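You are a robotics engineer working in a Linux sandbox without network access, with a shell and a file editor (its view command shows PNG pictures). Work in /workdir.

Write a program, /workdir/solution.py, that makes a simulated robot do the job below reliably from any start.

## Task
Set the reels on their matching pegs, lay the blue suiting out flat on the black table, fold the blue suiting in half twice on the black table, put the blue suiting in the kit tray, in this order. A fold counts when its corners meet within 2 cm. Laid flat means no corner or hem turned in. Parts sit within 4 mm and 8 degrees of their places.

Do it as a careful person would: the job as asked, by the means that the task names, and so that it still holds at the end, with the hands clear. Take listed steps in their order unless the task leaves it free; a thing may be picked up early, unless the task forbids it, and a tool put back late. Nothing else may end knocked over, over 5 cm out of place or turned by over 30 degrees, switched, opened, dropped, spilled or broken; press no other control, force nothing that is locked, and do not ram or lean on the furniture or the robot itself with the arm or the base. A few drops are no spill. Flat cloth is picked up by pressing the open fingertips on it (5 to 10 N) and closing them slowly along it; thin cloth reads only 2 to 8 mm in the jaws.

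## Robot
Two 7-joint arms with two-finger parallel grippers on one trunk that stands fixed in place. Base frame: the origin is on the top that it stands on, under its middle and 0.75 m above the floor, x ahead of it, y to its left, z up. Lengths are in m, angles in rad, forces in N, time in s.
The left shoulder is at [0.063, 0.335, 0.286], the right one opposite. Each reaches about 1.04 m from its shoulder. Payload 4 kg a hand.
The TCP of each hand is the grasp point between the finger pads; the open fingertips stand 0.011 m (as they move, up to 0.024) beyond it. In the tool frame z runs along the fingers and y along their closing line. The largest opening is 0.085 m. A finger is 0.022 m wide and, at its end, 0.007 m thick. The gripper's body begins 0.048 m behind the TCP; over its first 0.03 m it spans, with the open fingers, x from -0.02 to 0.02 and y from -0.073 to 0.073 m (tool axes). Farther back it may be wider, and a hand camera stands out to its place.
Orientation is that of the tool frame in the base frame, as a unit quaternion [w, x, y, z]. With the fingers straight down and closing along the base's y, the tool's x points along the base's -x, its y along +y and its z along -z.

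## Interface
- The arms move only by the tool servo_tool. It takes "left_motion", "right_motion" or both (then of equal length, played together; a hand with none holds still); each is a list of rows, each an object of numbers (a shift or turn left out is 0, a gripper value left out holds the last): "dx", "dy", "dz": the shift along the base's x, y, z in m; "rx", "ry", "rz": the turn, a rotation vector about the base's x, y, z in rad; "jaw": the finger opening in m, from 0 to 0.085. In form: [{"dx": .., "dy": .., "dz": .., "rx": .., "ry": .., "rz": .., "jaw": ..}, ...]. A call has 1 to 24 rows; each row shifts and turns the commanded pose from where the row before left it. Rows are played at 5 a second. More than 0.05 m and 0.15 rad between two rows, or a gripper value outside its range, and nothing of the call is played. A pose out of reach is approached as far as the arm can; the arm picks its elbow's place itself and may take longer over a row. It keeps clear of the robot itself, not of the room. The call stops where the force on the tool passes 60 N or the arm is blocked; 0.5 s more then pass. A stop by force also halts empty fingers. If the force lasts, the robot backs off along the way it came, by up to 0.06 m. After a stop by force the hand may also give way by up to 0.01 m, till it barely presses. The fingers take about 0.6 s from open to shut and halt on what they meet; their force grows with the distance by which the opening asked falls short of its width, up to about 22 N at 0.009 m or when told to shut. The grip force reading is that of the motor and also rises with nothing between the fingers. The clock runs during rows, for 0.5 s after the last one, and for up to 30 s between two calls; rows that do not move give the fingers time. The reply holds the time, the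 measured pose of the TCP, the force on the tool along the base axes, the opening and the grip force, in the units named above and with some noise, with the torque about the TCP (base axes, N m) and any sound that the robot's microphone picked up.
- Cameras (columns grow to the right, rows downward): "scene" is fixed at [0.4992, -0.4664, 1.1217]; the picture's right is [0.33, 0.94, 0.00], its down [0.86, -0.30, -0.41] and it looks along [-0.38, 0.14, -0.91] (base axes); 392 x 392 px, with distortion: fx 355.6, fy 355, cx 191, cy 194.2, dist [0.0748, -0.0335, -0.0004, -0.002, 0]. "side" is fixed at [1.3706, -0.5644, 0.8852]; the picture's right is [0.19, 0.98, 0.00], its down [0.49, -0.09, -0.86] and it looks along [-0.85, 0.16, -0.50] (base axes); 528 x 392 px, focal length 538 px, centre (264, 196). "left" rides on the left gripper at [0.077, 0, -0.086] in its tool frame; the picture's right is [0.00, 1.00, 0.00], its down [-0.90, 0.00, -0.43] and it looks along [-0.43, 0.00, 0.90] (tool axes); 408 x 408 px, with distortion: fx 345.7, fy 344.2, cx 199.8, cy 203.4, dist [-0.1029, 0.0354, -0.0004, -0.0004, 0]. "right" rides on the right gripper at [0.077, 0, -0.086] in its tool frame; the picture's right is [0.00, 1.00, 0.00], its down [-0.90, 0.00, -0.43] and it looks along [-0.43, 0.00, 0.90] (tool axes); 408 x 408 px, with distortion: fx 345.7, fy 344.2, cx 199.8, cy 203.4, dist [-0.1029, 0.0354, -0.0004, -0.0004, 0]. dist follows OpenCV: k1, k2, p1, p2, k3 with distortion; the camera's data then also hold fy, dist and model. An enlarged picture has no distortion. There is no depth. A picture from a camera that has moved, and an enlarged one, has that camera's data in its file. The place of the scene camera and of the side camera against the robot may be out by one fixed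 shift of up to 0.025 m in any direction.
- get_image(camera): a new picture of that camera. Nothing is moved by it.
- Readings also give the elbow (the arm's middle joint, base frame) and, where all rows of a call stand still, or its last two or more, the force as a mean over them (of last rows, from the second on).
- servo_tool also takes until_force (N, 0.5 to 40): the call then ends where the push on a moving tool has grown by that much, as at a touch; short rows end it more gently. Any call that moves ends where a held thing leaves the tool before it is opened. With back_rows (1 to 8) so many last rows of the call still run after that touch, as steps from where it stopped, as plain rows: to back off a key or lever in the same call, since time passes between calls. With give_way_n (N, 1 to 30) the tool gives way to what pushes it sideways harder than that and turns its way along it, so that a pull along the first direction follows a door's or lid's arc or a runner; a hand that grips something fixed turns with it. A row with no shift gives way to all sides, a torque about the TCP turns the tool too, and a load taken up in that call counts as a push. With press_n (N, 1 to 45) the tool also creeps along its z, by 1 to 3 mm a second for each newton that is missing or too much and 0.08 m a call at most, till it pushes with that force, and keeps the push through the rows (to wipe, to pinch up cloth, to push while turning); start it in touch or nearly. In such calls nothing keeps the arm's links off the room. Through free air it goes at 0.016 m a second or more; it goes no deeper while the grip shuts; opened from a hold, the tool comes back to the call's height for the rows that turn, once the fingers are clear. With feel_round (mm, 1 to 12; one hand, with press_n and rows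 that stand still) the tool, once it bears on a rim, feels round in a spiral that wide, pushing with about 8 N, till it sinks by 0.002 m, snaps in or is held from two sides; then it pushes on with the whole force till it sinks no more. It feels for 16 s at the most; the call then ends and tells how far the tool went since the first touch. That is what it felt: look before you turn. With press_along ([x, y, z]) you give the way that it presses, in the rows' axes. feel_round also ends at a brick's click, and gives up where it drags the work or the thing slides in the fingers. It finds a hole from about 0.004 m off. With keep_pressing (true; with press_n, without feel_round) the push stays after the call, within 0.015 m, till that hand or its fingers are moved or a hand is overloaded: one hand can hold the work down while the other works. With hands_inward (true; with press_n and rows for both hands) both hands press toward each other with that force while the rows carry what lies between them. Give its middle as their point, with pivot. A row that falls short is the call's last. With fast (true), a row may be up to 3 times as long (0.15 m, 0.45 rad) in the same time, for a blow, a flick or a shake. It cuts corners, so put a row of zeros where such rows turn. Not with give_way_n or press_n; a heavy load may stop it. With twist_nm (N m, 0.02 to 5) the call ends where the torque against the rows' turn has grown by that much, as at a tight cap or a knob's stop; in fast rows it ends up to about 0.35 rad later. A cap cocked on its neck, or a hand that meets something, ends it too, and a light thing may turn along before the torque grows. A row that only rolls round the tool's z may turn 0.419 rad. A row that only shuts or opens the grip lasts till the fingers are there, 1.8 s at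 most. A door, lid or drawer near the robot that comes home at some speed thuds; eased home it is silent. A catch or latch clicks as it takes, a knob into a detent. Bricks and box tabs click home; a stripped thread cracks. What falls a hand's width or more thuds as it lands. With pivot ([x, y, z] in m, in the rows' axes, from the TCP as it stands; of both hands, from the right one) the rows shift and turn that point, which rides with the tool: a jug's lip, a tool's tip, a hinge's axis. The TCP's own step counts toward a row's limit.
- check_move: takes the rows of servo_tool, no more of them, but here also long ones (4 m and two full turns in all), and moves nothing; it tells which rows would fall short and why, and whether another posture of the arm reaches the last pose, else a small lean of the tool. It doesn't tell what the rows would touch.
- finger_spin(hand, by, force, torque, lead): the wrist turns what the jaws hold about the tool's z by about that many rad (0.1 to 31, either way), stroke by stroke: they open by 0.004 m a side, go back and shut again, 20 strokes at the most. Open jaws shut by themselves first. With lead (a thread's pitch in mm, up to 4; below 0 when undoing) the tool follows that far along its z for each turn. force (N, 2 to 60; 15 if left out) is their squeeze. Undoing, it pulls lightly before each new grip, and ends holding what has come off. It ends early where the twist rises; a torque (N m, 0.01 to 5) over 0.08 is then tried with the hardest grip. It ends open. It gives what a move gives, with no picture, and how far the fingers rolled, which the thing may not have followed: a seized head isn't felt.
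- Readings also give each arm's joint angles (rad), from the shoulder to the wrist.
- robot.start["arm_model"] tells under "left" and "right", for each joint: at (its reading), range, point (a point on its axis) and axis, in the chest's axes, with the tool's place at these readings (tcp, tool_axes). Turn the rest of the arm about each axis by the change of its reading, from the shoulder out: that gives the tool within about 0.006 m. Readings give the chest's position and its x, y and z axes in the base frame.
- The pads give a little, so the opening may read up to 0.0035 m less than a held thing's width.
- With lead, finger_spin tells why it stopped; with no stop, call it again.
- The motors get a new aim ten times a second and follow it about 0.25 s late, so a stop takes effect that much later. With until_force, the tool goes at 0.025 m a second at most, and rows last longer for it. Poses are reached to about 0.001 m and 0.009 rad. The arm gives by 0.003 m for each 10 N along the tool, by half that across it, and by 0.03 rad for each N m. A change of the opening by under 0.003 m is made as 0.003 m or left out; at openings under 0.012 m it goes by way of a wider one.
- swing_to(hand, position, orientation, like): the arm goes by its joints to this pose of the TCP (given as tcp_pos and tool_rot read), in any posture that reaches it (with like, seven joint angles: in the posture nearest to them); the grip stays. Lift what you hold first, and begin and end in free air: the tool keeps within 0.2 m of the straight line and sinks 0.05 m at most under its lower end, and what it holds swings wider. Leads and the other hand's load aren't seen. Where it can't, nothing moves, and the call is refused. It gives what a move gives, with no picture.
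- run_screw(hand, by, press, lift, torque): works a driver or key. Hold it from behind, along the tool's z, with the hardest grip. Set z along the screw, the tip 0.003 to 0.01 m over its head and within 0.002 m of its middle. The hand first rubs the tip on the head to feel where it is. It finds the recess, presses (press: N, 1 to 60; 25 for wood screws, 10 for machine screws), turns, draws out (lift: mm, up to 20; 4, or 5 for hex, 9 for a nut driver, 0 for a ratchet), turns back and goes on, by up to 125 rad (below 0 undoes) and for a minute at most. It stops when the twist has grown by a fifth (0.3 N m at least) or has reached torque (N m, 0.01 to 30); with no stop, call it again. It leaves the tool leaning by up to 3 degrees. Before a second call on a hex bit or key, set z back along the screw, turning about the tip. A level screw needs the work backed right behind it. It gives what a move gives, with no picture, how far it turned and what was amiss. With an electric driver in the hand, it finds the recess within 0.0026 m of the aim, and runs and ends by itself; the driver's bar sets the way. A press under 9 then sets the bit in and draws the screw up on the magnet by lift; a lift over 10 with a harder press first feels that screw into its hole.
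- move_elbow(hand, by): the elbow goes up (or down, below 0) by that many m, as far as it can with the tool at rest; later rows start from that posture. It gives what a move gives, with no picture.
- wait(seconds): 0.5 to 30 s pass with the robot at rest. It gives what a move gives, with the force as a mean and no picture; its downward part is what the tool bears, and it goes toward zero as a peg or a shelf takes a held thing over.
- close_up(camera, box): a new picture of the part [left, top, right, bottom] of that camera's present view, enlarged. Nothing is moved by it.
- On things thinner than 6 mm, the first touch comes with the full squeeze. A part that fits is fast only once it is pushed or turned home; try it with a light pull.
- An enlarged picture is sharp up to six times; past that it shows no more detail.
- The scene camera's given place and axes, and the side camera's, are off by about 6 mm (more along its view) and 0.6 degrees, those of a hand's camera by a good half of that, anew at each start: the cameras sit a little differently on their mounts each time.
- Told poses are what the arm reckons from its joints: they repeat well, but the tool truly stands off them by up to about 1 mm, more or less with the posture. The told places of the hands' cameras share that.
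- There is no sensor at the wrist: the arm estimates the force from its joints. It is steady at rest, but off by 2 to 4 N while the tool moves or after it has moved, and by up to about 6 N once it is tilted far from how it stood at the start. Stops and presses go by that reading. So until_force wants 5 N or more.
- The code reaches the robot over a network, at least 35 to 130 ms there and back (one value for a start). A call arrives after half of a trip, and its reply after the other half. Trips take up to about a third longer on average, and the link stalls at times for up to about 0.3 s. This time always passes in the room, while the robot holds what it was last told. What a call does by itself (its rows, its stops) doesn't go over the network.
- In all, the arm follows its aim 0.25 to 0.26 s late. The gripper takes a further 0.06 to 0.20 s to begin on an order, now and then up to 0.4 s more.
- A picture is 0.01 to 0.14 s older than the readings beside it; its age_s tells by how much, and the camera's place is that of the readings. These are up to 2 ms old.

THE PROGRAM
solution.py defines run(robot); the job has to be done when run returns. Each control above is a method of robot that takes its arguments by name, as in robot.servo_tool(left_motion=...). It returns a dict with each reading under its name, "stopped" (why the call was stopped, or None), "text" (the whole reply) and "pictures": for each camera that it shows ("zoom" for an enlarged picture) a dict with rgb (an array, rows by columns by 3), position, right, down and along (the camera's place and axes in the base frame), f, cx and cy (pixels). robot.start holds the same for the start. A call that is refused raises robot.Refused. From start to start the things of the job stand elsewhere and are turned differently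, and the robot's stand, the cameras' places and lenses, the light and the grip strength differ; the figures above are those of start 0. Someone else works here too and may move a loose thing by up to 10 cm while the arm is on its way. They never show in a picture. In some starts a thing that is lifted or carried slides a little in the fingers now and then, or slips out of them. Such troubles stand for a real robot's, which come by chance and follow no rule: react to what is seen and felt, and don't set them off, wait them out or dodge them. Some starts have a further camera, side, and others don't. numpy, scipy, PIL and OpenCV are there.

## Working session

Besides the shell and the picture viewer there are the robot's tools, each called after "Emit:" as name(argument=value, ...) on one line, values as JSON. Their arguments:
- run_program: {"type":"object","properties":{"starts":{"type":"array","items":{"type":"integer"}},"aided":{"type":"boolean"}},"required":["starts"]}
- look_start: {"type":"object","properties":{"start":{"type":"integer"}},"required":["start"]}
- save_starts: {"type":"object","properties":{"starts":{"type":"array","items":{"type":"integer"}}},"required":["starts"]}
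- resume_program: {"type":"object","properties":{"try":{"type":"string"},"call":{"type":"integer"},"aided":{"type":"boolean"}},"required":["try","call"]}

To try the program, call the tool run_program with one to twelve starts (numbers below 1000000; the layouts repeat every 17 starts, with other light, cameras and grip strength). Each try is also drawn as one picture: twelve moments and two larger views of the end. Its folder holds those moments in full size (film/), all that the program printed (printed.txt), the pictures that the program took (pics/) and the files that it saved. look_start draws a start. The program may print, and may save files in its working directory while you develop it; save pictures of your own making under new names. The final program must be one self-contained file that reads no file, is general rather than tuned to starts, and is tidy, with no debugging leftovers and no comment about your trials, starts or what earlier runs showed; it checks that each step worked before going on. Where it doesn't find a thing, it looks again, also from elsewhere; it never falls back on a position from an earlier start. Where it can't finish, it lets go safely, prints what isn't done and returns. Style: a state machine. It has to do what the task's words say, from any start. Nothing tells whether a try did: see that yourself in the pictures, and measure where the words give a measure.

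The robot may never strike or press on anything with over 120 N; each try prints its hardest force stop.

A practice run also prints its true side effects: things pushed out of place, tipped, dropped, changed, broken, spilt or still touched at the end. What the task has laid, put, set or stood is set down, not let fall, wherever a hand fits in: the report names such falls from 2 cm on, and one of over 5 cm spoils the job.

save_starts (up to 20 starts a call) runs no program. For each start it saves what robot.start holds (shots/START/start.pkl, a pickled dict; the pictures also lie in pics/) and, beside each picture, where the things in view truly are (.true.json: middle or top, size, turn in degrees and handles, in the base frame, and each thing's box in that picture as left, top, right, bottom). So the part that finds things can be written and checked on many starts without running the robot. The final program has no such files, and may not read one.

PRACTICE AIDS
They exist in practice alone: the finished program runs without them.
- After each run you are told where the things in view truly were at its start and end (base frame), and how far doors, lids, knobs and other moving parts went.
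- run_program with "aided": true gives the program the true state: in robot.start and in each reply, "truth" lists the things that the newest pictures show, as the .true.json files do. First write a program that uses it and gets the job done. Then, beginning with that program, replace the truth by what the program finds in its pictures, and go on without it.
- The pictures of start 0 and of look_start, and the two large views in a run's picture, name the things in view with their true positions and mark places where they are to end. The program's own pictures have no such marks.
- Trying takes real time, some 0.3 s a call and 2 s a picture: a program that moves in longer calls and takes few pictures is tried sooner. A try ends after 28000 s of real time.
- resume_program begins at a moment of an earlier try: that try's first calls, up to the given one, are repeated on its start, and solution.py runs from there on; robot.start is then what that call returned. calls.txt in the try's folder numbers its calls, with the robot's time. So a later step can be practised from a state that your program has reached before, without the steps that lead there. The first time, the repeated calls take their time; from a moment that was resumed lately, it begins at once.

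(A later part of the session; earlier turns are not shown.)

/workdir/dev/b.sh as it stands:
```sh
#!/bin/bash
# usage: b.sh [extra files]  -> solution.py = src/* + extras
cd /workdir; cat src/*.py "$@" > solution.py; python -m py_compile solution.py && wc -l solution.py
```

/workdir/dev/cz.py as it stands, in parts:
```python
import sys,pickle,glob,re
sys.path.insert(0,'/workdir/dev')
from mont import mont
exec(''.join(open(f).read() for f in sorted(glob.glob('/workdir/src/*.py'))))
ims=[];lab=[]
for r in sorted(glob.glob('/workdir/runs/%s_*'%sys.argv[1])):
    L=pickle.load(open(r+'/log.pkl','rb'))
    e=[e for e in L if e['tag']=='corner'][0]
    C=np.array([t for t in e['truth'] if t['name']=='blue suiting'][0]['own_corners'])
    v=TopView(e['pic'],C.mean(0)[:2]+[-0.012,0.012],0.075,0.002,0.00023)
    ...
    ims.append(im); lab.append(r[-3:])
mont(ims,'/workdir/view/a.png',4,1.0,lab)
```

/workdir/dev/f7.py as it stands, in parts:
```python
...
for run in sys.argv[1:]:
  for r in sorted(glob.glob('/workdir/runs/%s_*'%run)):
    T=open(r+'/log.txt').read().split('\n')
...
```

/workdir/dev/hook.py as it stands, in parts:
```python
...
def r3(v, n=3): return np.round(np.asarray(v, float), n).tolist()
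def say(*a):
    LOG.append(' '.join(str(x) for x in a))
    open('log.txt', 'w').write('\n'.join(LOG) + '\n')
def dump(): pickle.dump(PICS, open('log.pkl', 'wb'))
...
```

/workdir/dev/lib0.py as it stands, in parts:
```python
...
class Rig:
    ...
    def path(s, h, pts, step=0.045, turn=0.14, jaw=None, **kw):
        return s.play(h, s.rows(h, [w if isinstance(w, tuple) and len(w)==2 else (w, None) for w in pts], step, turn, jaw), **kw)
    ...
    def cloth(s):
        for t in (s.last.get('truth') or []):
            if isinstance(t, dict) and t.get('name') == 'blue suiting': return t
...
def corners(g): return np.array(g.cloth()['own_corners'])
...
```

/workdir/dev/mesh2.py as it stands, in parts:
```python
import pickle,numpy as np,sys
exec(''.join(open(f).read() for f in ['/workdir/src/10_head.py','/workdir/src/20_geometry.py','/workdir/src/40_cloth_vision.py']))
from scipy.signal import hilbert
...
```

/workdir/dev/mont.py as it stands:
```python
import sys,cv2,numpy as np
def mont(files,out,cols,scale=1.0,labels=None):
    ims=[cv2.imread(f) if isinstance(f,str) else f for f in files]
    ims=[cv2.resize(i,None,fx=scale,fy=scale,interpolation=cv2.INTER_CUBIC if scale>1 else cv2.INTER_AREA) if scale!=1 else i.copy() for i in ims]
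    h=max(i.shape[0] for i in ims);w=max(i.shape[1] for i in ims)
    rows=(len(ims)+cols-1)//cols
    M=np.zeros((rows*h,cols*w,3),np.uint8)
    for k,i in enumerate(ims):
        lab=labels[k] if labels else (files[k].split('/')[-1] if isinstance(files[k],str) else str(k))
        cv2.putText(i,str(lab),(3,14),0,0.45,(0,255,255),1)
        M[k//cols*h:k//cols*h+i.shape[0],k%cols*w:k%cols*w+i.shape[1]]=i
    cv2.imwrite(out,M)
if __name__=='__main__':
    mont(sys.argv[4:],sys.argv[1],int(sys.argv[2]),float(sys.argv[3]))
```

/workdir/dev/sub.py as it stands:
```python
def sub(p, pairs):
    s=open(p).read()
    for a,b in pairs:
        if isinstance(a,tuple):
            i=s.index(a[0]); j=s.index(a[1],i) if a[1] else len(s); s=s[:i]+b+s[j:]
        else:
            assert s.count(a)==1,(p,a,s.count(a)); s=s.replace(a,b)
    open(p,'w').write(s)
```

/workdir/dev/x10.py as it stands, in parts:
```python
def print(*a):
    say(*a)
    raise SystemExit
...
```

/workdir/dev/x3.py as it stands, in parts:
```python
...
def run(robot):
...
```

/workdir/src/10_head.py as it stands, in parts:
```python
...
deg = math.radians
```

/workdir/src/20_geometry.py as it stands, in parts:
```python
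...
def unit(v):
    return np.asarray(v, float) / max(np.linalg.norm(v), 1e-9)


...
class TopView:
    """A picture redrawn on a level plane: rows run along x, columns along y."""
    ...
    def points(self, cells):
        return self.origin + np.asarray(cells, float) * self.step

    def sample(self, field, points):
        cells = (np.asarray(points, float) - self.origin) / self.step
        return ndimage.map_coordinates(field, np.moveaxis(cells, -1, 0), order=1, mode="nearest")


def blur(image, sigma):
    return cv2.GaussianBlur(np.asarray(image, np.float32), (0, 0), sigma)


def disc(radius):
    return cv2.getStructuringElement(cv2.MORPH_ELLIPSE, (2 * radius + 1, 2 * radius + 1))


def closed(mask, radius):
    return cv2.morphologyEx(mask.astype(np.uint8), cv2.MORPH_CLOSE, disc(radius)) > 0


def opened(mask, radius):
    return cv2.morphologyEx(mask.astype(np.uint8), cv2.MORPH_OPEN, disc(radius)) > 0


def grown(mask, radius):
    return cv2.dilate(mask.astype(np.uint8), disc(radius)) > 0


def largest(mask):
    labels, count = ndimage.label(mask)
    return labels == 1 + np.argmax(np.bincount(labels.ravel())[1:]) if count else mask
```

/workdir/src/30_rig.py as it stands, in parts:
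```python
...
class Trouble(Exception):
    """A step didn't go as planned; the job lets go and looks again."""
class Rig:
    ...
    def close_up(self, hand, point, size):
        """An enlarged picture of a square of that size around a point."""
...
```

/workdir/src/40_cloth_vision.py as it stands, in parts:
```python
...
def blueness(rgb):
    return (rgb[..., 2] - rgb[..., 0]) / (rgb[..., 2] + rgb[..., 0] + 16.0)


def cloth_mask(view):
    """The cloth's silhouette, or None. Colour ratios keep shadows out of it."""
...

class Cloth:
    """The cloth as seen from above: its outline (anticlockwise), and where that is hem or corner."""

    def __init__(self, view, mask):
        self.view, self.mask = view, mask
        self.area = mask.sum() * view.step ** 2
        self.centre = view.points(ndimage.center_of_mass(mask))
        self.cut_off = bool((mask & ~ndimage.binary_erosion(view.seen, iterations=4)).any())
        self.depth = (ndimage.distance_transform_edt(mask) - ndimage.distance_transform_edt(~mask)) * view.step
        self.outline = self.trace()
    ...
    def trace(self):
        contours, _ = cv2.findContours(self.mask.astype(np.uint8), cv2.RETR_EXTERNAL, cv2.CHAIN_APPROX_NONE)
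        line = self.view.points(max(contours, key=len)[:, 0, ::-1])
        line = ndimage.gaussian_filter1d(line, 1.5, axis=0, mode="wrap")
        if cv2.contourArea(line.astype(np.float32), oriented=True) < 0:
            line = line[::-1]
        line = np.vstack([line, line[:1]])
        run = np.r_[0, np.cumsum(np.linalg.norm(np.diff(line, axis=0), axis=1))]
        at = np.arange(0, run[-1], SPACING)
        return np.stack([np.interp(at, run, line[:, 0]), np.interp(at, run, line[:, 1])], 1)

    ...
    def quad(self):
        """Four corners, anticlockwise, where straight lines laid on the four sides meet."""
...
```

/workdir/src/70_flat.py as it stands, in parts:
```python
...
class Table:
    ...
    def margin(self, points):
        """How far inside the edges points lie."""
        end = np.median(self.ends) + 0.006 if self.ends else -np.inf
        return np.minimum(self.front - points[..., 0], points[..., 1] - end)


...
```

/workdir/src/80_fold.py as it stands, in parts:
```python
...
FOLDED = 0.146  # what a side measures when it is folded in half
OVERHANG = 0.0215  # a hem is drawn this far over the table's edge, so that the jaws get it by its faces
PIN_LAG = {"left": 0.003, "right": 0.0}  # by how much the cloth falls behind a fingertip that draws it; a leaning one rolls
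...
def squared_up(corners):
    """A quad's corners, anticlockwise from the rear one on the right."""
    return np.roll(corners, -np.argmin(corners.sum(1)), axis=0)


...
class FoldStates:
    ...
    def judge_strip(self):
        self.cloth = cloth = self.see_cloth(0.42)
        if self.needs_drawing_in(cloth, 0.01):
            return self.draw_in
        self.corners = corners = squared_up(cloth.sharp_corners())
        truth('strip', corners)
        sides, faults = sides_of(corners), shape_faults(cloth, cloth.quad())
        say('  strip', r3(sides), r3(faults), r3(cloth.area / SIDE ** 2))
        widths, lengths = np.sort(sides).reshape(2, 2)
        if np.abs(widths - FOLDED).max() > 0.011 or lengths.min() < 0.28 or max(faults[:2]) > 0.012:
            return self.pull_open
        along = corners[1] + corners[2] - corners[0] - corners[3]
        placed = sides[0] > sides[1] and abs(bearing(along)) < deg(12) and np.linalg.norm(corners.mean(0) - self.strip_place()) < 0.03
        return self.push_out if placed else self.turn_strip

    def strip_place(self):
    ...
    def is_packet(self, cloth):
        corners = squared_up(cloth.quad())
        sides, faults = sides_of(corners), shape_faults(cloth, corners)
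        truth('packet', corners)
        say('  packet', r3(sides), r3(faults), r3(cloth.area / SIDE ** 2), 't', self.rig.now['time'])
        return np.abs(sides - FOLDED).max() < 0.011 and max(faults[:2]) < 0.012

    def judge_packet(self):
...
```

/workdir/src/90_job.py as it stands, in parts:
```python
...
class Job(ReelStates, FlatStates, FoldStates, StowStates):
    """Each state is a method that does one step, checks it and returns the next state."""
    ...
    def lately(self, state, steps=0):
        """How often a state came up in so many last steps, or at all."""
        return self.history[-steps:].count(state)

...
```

```bash
cd /workdir; grep -H "T flat" runs/06[246]_*/log.txt runs/059_*/log.txt | sed 's/runs\///; s/log.txt//' | cut -c1-190
```

```text
062_start551/:   T flat [[54, -760, 1], [347, -783, 0], [365, -489, 0], [70, -473, 1]] open 0.99 top 0.01 seen-true [[3, 1], [-3, 1], [0, 0], [0, -1]]
062_start552/:   T flat [[69, -765, 4], [360, -737, 0], [334, -452, 0], [43, -474, 0]] open 0.99 top 0.007 seen-true [[6, 0], [1, 2], [-2, -1], [2, -1]]
062_start552/:   T flat [[61, -763, 0], [356, -765, 0], [360, -479, 6], [66, -468, 0]] open 0.98 top 0.006 seen-true [[3, 2], [2, 4], [1, 0], [4, -1]]
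062_start553/:   T flat [[61, -759, 0], [354, -763, 4], [364, -477, 1], [68, -464, 3]] open 1.0 top 0.014 seen-true [[0, 0], [4, -1], [1, 1], [0, 1]]
062_start553/:   T flat [[61, -759, 0], [354, -763, 4], [364, -477, 1], [68, -464, 3]] open 1.0 top 0.014 seen-true [[0, 0], [3, -1], [1, 0], [0, 1]]
062_start554/:   T flat [[69, -762, 4], [355, -732, 12], [341, -448, 0], [50, -469, 0]] open 1.0 top 0.012 seen-true [[2, -5], [9, -4], [-1, 0], [-3, -1]]
062_start555/:   T flat [[52, -765, 1], [347, -781, 0], [360, -494, 0], [66, -470, 3]] open 1.0 top 0.006 seen-true [[2, -2], [-4, 0], [-4, -2], [-3, -2]]
062_start555/:   T flat [[63, -761, 0], [357, -759, 0], [357, -471, 0], [65, -469, 2]] open 0.98 top 0.006 seen-true [[5, -2], [-1, 0], [-1, 1], [2, -1]]
062_start556/:   T flat [[62, -769, 0], [355, -749, 0], [351, -465, 0], [58, -473, 2]] open 0.99 top 0.007 seen-true [[1, 4], [-4, -4], [0, -1], [2, 1]]
062_start557/:   T flat [[79, -770, 0], [340, -755, 0], [333, -470, 0], [75, -478, 4]] open 0.95 top 0.011 seen-true [[-16, -7], [1, -3], [-1, 2], [-16, 5]]
062_start558/:   T flat [[73, -708, 1], [366, -707, 0], [362, -422, 8], [71, -417, 1]] open 0.98 top 0.008 seen-true [[1, 0], [-2, -2], [3, 3], [2, 0]]
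062_start559/:   T flat [[48, -762, 1], [346, -768, 0], [354, -482, 0], [66, -466, 7]] open 0.99 top 0.008 seen-true [[1, 1], [0, 1], [0, 4], [-1, -1]]
062_start560/:   T flat [[34, -762, 0], [333, -783, 0], [351, -496, 0], [62, -468, 5]] open 1.0 top 0.012 seen-true [[0, 1], [-3, 3], [-3, -7], [-1, -2]]
062_start561/:   T flat [[66, -767, 0], [356, -739, 0], [338, -456, 0], [42, -474, 1]] open 0.99 top 0.007 seen-true [[4, 2], [-4, 1], [-4, -4], [1, -3]]
062_start562/:   T flat [[70, -760, 1], [359, -723, 0], [328, -444, 0], [43, -470, 13]] open 0.98 top 0.013 seen-true [[3, 2], [-1, 0], [-1, 0], [-2, 4]]
064_start563/:   T flat [[67, -749, 8], [361, -742, 0], [356, -453, 0], [65, -465, 0]] open 0.98 top 0.009 seen-true [[1, -2], [-8, 3], [-6, -4], [1, -1]]
064_start564/:   T flat [[69, -762, 0], [364, -762, 1], [365, -480, 10], [72, -466, 3]] open 0.98 top 0.01 seen-true [[-1, 0], [1, 1], [4, 6], [-1, -2]]
064_start566/:   T flat [[70, -756, 0], [361, -736, 0], [349, -449, 0], [56, -467, 0]] open 0.98 top 0.006 seen-true [[2, 0], [0, -2], [-1, 1], [0, 1]]
064_start567/:   T flat [[31, -721, 1], [318, -754, 4], [351, -471, 14], [64, -429, 0]] open 0.98 top 0.014 seen-true [[4, 0], [-1, 0], [4, 3], [2, -2]]
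064_start567/:   T flat [[64, -764, 0], [357, -757, 0], [359, -465, 0], [70, -473, 5]] open 0.98 top 0.008 seen-true [[4, -1], [0, -1], [0, 0], [1, 0]]
064_start568/:   T flat [[67, -763, 0], [361, -735, 0], [339, -450, 0], [46, -472, 0]] open 0.99 top 0.007 seen-true [[0, 0], [-2, -3], [-5, -2], [2, 2]]
064_start570/:   T flat [[59, -758, 0], [349, -761, 0], [352, -473, 6], [67, -468, 18]] open 0.98 top 0.018 seen-true [[-2, -1], [-2, -3], [2, 1], [-5, 6]]
064_start572/:   T flat [[70, -792, 1], [359, -758, 0], [335, -473, 0], [47, -500, 0]] open 0.99 top 0.007 seen-true [[2, 1], [-3, -2], [-1, 5], [-2, 3]]
064_start573/:   T flat [[58, -760, 0], [351, -759, 0], [343, -464, 0], [52, -472, 0]] open 0.99 top 0.008 seen-true [[3, 1], [-3, 2], [-1, -2], [0, 1]]
064_start574/:   T flat [[58, -757, 0], [352, -752, 0], [345, -460, 0], [55, -478, 0]] open 0.98 top 0.014 seen-true [[-1, 0], [0, 1], [-1, 0], [0, 2]]
066_start613/:   T flat [[76, -760, 3], [362, -758, 0], [362, -468, 2], [72, -470, 0]] open 0.98 top 0.01 seen-true [[2, 0], [-2, -1], [0, -2], [0, 0]]
066_start614/:   T flat [[35, -727, 1], [322, -747, 0], [351, -463, 0], [57, -435, 2]] open 0.99 top 0.012 seen-true [[3, 1], [-2, 0], [-3, -3], [3, -3]]
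066_start615/:   T flat [[71, -765, 0], [363, -744, 0], [348, -460, 0], [63, -475, 13]] open 0.99 top 0.013 seen-true [[1, -1], [-1, -3], [-1, 1], [-4, 3]]
066_start616/:   T flat [[67, -754, 0], [356, -709, 0], [319, -426, 0], [32, -467, 0]] open 0.99 top 0.008 seen-true [[3, 0], [-2, -4], [3, -4], [3, 2]]
066_start617/:   T flat [[70, -763, 0], [368, -755, 0], [360, -463, 7], [71, -467, 0]] open 1.0 top 0.007 seen-true [[-1, 0], [-1, 1], [6, 0], [-1, 2]]
066_start618/:   T flat [[70, -764, 2], [366, -748, 0], [355, -461, 0], [63, -471, 0]] open 0.99 top 0.006 seen-true [[3, -2], [0, -2], [0, -1], [1, 1]]
066_start619/:   T flat [[62, -748, 0], [353, -757, 0], [362, -468, 0], [67, -455, 1]] open 0.99 top 0.009 seen-true [[1, -3], [-1, -3], [-1, 0], [-1, -1]]
066_start620/:   T flat [[74, -788, 0], [367, -758, 0], [340, -467, 0], [57, -506, 0]] open 0.98 top 0.01 seen-true [[-1, 2], [-5, 1], [-1, -4], [0, 0]]
066_start620/:   T flat [[32, -716, 10], [309, -739, 7], [348, -454, 0], [56, -432, 0]] open 0.97 top 0.01 seen-true [[-2, 1], [2, -4], [2, -4], [2, 2]]
066_start621/:   T flat [[54, -762, 0], [351, -765, 0], [345, -482, 9], [60, -470, 0]] open 1.0 top 0.009 seen-true [[2, 0], [-6, 2], [4, 7], [-2, -2]]
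066_start622/:   T flat [[78, -757, 5], [372, -751, 0], [367, -459, 0], [81, -466, 6]] open 0.99 top 0.012 seen-true [[2, -2], [-4, 1], [-2, 0], [-2, 3]]
066_start623/:   T flat [[49, -734, 1], [337, -755, 0], [360, -473, 0], [66, -443, 3]] open 0.99 top 0.01 seen-true [[1, 1], [1, 0], [4, 5], [1, 6]]
066_start624/:   T flat [[77, -766, 0], [366, -727, 0], [332, -443, 0], [43, -478, 1]] open 0.98 top 0.006 seen-true [[-1, -5], [2, -9], [9, 2], [0, 3]]
059_start539/:   T flat [[63, -752, 1], [356, -755, 3], [359, -465, 0], [63, -463, 0]] open 0.98 top 0.009 seen-true [[3, 1], [-5, 1], [-2, 1], [1, -3]]
059_start540/:   T flat [[67, -750, 0], [360, -713, 2], [331, -425, 0], [42, -464, 10]] open 0.99 top 0.01 seen-true [[1, 0], [-3, -1], [-1, 0], [-3, 6]]
059_start541/:   T flat [[70, -755, 0], [351, -739, 12], [364, -464, 3], [74, -460, 0]] open 0.98 top 0.012 seen-true [[1, -3], [10, -11], [0, 0], [0, -3]]
059_start542/:   T flat [[67, -760, 0], [360, -765, 0], [360, -474, 0], [66, -469, 6]] open 1.0 top 0.006 seen-true [[0, 0], [-2, -1], [0, 0], [-2, 4]]
059_start543/:   T flat [[67, -757, 0], [358, -734, 9], [357, -455, 2], [65, -468, 0]] open 0.99 top 0.012 seen-true [[-3, -1], [-3, -12], [-3, -2], [-1, -7]]
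059_start543/:   T flat [[67, -723, 0], [358, -706, 12], [361, -426, 0], [68, -432, 0]] open 1.0 top 0.013 seen-true [[-1, -1], [-3, -10], [-3, -1], [1, -6]]
059_start544/:   T flat [[49, -758, 2], [346, -758, 0], [348, -467, 0], [65, -463, 3]] open 0.98 top 0.011 seen-true [[-1, 2], [-4, 2], [-2, -3], [0, -2]]
059_start544/:   T flat [[66, -714, 2], [361, -710, 0], [360, -418, 0], [75, -420, 3]] open 1.0 top 0.011 seen-true [[-1, 2], [-4, 3], [-2, -2], [0, -2]]
059_start545/:   T flat [[68, -755, 1], [357, -705, 0], [315, -422, 0], [27, -465, 2]] open 0.99 top 0.007 seen-true [[3, 2], [-4, 2], [-2, -2], [-1, 1]]
059_start547/:   T flat [[45, -751, 0], [336, -776, 2], [359, -488, 0], [66, -459, 1]] open 0.99 top 0.01 seen-true [[4, -1], [-3, 2], [-1, 1], [0, -3]]
059_start548/:   T flat [[60, -755, 0], [354, -767, 1], [366, -482, 5], [74, -461, 4]] open 0.98 top 0.008 seen-true [[1, 0], [1, 1], [1, 0], [-1, -3]]
059_start549/:   T flat [[36, -749, 0], [325, -772, 9], [353, -487, 0], [62, -455, 0]] open 1.0 top 0.009 seen-true [[2, 6], [4, 3], [-3, 0], [0, -2]]
```

```bash
cd /workdir; cat > dev/cg_fn.py <<'E'
def layer_corners(picture, corners):
    """Places near a quad's first corner at which layers of folded cloth end: steps in the silhouette, and breaks in the stripes."""
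    sides = np.array([unit(corners[k] - corners[0]) for k in (1, 3)])
    view = TopView(picture, corners[0] + 0.015 * sides.sum(0), 0.08, 0.002, 0.00025)
    blue, light = blueness(blur(view.rgb, 1.2)), np.log(blur(view.rgb[..., 0], 1.5) + 8)
    ground, peak = np.percentile(blue[view.seen], [15, 85])
    body = largest(opened(closed((blue > (ground + peak) / 2) & view.seen, 12), 2))
    stripes = cv2.morphologyEx(light, cv2.MORPH_TOPHAT, disc(10))
    rim = grown(body, 9) & (stripes > 0.35 * np.percentile(stripes[body], 97))
    mask = ndimage.binary_fill_holes(largest(opened(closed(body | rim, 3), 2)))
    line = view.points(max(cv2.findContours(mask.astype(np.uint8), cv2.RETR_EXTERNAL, cv2.CHAIN_APPROX_NONE)[0], key=len)[:, 0, ::-1])
    z = ndimage.gaussian_filter1d(line, 1.5, axis=0, mode="wrap") @ [1, 1j]
    bend = np.angle((np.roll(z, -8) - z) / (z - np.roll(z, 8)))
    bend *= np.sign(bend.sum())
    tips = line[(bend == ndimage.maximum_filter1d(bend, 13, mode="wrap")) & (bend > deg(50))]
    tips = tips[(np.linalg.norm(tips - corners[0], axis=1) < 0.032) & (view.sample(ndimage.distance_transform_edt(view.seen), tips) > 8)]
    slope = np.dstack(np.gradient(light)) * (ndimage.distance_transform_edt(mask) > 4)[..., None]
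    along, across = sorted(sides, key=lambda side: np.square(slope @ side).sum())
    change = np.abs(blur(slope @ along, 1.5)) / np.percentile(np.abs(slope @ across)[body], 97)
    breaks = view.points(np.argwhere((change == ndimage.maximum_filter(change, 15)) & (change > 0.4)))
    return view, mask, tips, breaks, change, along, across
E
cat > dev/cg.py <<'E'
import sys,pickle,glob,re
sys.path.insert(0,'/workdir/dev')
from mont import mont
exec(''.join(open(f).read() for f in sorted(glob.glob('/workdir/src/*.py'))))
exec(open('/workdir/dev/cg_fn.py').read())
ims=[];lab=[]
for r in sorted(glob.glob('/workdir/runs/%s_*'%sys.argv[1])):
    L=pickle.load(open(r+'/log.pkl','rb'))
    k=[i for i,e in enumerate(L) if e['tag']=='corner'][0]; e=L[k]
    C=np.array([t for t in e['truth'] if t['name']=='blue suiting'][0]['own_corners'])
    p=L[k-1]['pic']; v=TopView(p,L[k-1]['cloth']['centre'],0.36); q=np.roll(squared_up(Cloth(v,cloth_mask(v)).quad()),-1,0)
    v,mask,tips,breaks,change,along,across=layer_corners(e['pic'],q)
    im=np.ascontiguousarray((255*(np.clip(v.rgb/np.percentile(v.rgb,99),0,1))**0.8).astype(np.uint8)[...,::-1])
    cv2.drawContours(im,cv2.findContours(mask.astype(np.uint8),cv2.RETR_EXTERNAL,cv2.CHAIN_APPROX_NONE)[0],-1,(0,255,0),1)
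    px=lambda c:tuple(int(a) for a in ((c[:2]-v.origin)/v.step)[::-1])
    for c in tips: cv2.circle(im,px(c),4,(0,0,255),1)
    for c in breaks: cv2.circle(im,px(c),4,(0,255,255),1); cv2.putText(im,'%d'%(10*v.sample(change,[c])[0]),px(c),0,0.35,(0,0,0))
    ims.append(im); lab.append(r[-3:]+' %d'%(1000*np.linalg.norm(C[:,None]-C,axis=-1).max()))
mont(ims,'/workdir/view/a.png',4,1.0,lab)
E
python dev/cg.py 066
```

```text
(no output)
```

View /workdir/view/a.png

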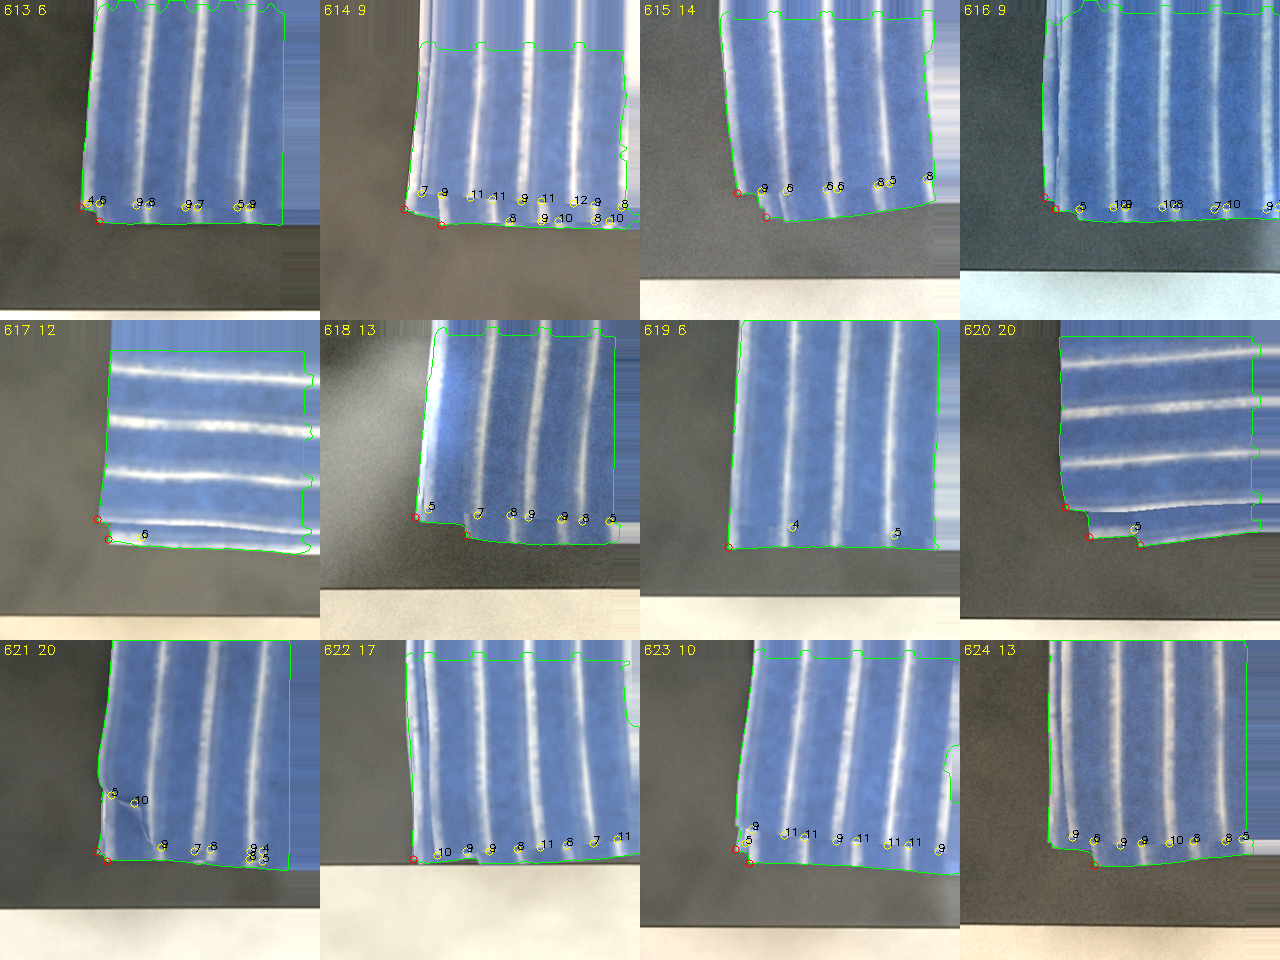

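```bash
cd /workdir; cat >> src/40_cloth_vision.py <<'E'


def corner_gap(picture, corner, sides):
    """How far apart the layers of folded cloth end, at a corner from which two sides run.

    A layer that stands out makes a step in the silhouette. One that falls short breaks the stripes."""
    view = TopView(picture, corner + 0.015 * sum(sides), 0.08, 0.002, 0.00025)
    blue, light = blueness(blur(view.rgb, 1.2)), np.log(blur(view.rgb[..., 0], 1.5) + 8)
    body = view.seen.any() and largest(opened(closed((blue > np.percentile(blue[view.seen], [15, 85]).mean()) & view.seen, 12), 2))
    if np.mean(body) < 0.1:
        raise Trouble("the suiting's corner doesn't show")
    stripes = cv2.morphologyEx(light, cv2.MORPH_TOPHAT, disc(10))
    hem_stripe = grown(body, 9) & (stripes > 0.35 * np.percentile(stripes[body], 97))
    mask = ndimage.binary_fill_holes(largest(opened(closed(body | hem_stripe, 3), 2)))
    z = ndimage.gaussian_filter1d(contour_of(view, mask), 1.5, axis=0, mode="wrap") @ [1, 1j]
    bend = np.angle((np.roll(z, -9) - z) / (z - np.roll(z, 9)))
    steps = np.c_[z.real, z.imag][(bend == ndimage.maximum_filter1d(bend, 13, mode="wrap")) & (bend > deg(42))]
    ends = [p for p in steps if np.linalg.norm(p - corner) < 0.03 and view.sample(ndimage.distance_transform_edt(view.seen), [p])[0] > 12]
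    slope = np.dstack(np.gradient(light)) * (ndimage.distance_transform_edt(mask) > 4)[..., None]
    along, across = sorted(sides, key=lambda side: np.square(slope @ side).sum())
    change = np.abs(blur(slope @ along, 1.5)) / np.percentile(np.abs(slope @ across)[body], 97)
    breaks = view.points(np.argwhere((change == ndimage.maximum_filter(change, 15)) & (change > 0.45)))
    tip = min(ends, key=lambda p: p @ (along + across), default=corner)
    ends += [tip + 1.2 * (b @ along) * along for b in breaks - tip if b @ across < 0.018 and b @ along < 0.03]
    return max((np.linalg.norm(a - b) for a in ends for b in ends), default=0.0)
E
python - <<'E'
import sys
sys.path.insert(0,'/workdir/dev')
from sub import sub
sub('/workdir/src/40_cloth_vision.py',[
('''        contours, _ = cv2.findContours(self.mask.astype(np.uint8), cv2.RETR_EXTERNAL, cv2.CHAIN_APPROX_NONE)
        line = self.view.points(max(contours, key=len)[:, 0, ::-1])
        line = ndimage.gaussian_filter1d(line, 1.5, axis=0, mode="wrap")
        if cv2.contourArea(line.astype(np.float32), oriented=True) < 0:
            line = line[::-1]
''','''        line = contour_of(self.view, self.mask)
'''),
('''class Cloth:
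''','''def contour_of(view, mask):
    """A silhouette's smoothed rim, anticlockwise."""
    contours, _ = cv2.findContours(mask.astype(np.uint8), cv2.RETR_EXTERNAL, cv2.CHAIN_APPROX_NONE)
    line = ndimage.gaussian_filter1d(view.points(max(contours, key=len)[:, 0, ::-1]), 1.5, axis=0, mode="wrap")
    return line if cv2.contourArea(line.astype(np.float32), oriented=True) > 0 else line[::-1]


class Cloth:
'''),
('ndimage.gaussian_filter1d(contour_of(view, mask), 1.5, axis=0, mode="wrap") @ [1, 1j]','contour_of(view, mask) @ [1, 1j]'),
])
E
cat > dev/cg.py <<'E'
import sys,pickle,glob,re
sys.path.insert(0,'/workdir/dev')
from mont import mont
exec(''.join(open(f).read() for f in sorted(glob.glob('/workdir/src/*.py'))))
for r in sorted(glob.glob('/workdir/runs/%s_*'%sys.argv[1])):
    L=pickle.load(open(r+'/log.pkl','rb'))
    k=[i for i,e in enumerate(L) if e['tag']=='corner'][0]; e=L[k]
    C=np.array([t for t in e['truth'] if t['name']=='blue suiting'][0]['own_corners'])
    p=L[k-1]['pic']; v=TopView(p,L[k-1]['cloth']['centre'],0.36); q=squared_up(Cloth(v,cloth_mask(v)).quad())
    print(r[-3:],'%d'%(1000*np.linalg.norm(C[:,None]-C,axis=-1).max()), round(1000*corner_gap(e['pic'],q[1],[unit(q[0]-q[1]),unit(q[2]-q[1])]),1))
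E
python dev/cg.py 066
```

```text
613 6 6.3
614 9 12.6
615 14 9.5
616 9 4.0
617 12 13.4
618 13 14.7
619 6 0.0
620 20 20.5
621 20 19.1
622 17 0.8
623 10 10.3
624 13 13.3
```

```bash
cd /workdir; python - <<'E'
import sys
sys.path.insert(0,'/workdir/dev')
from sub import sub
sub('/workdir/src/80_fold.py',[
('''        return self.push_out if placed else self.turn_strip
''','''        if not placed:
            return self.turn_strip
        return self.push_out if self.layers_meet(corners, 0) and self.layers_meet(corners, 1) else self.pull_open

    def layers_meet(self, corners, k):
        """A close look at corner k of the folded cloth. The first goes are held to a margin."""
        self.rig.tag = 'corner'
        picture = self.rig.close_up("right", [*corners[k], 0.002], 0.1)
        self.rig.tag = ''
        gap = corner_gap(picture, corners[k], [unit(corners[(k + side) % 4] - corners[k]) for side in (-1, 1)])
        say('  gap', k, r3(gap, 4))
        return gap < min(CORNER_GAP, 0.016 + 0.0007 * self.lately("double_over"))
'''),
('''        return np.abs(sides - FOLDED).max() < 0.011 and max(faults[:2]) < 0.012
''','''        return np.abs(sides - FOLDED).max() < 0.011 and max(faults[:2]) < 0.012 and self.layers_meet(corners, 1)
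'''),
('''OVERHANG = 0.0215''','''CORNER_GAP = 0.02  # the most by which the corners of a fold may miss each other
OVERHANG = 0.0215'''),
])
E
cat > dev/x3.py <<'E'
def run(robot):
    global TIME_LIMIT
    TIME_LIMIT = 1100
    job = Job(robot)
    try: job.run()
    finally:
        say(dict(Counter(job.history)), job.rig.now['time'])
        dump()
E
bash dev/b.sh dev/hook.py dev/x3.py; rm -rf src_bak_067; cp -r src src_bak_067
```

```text
1815 solution.py
```

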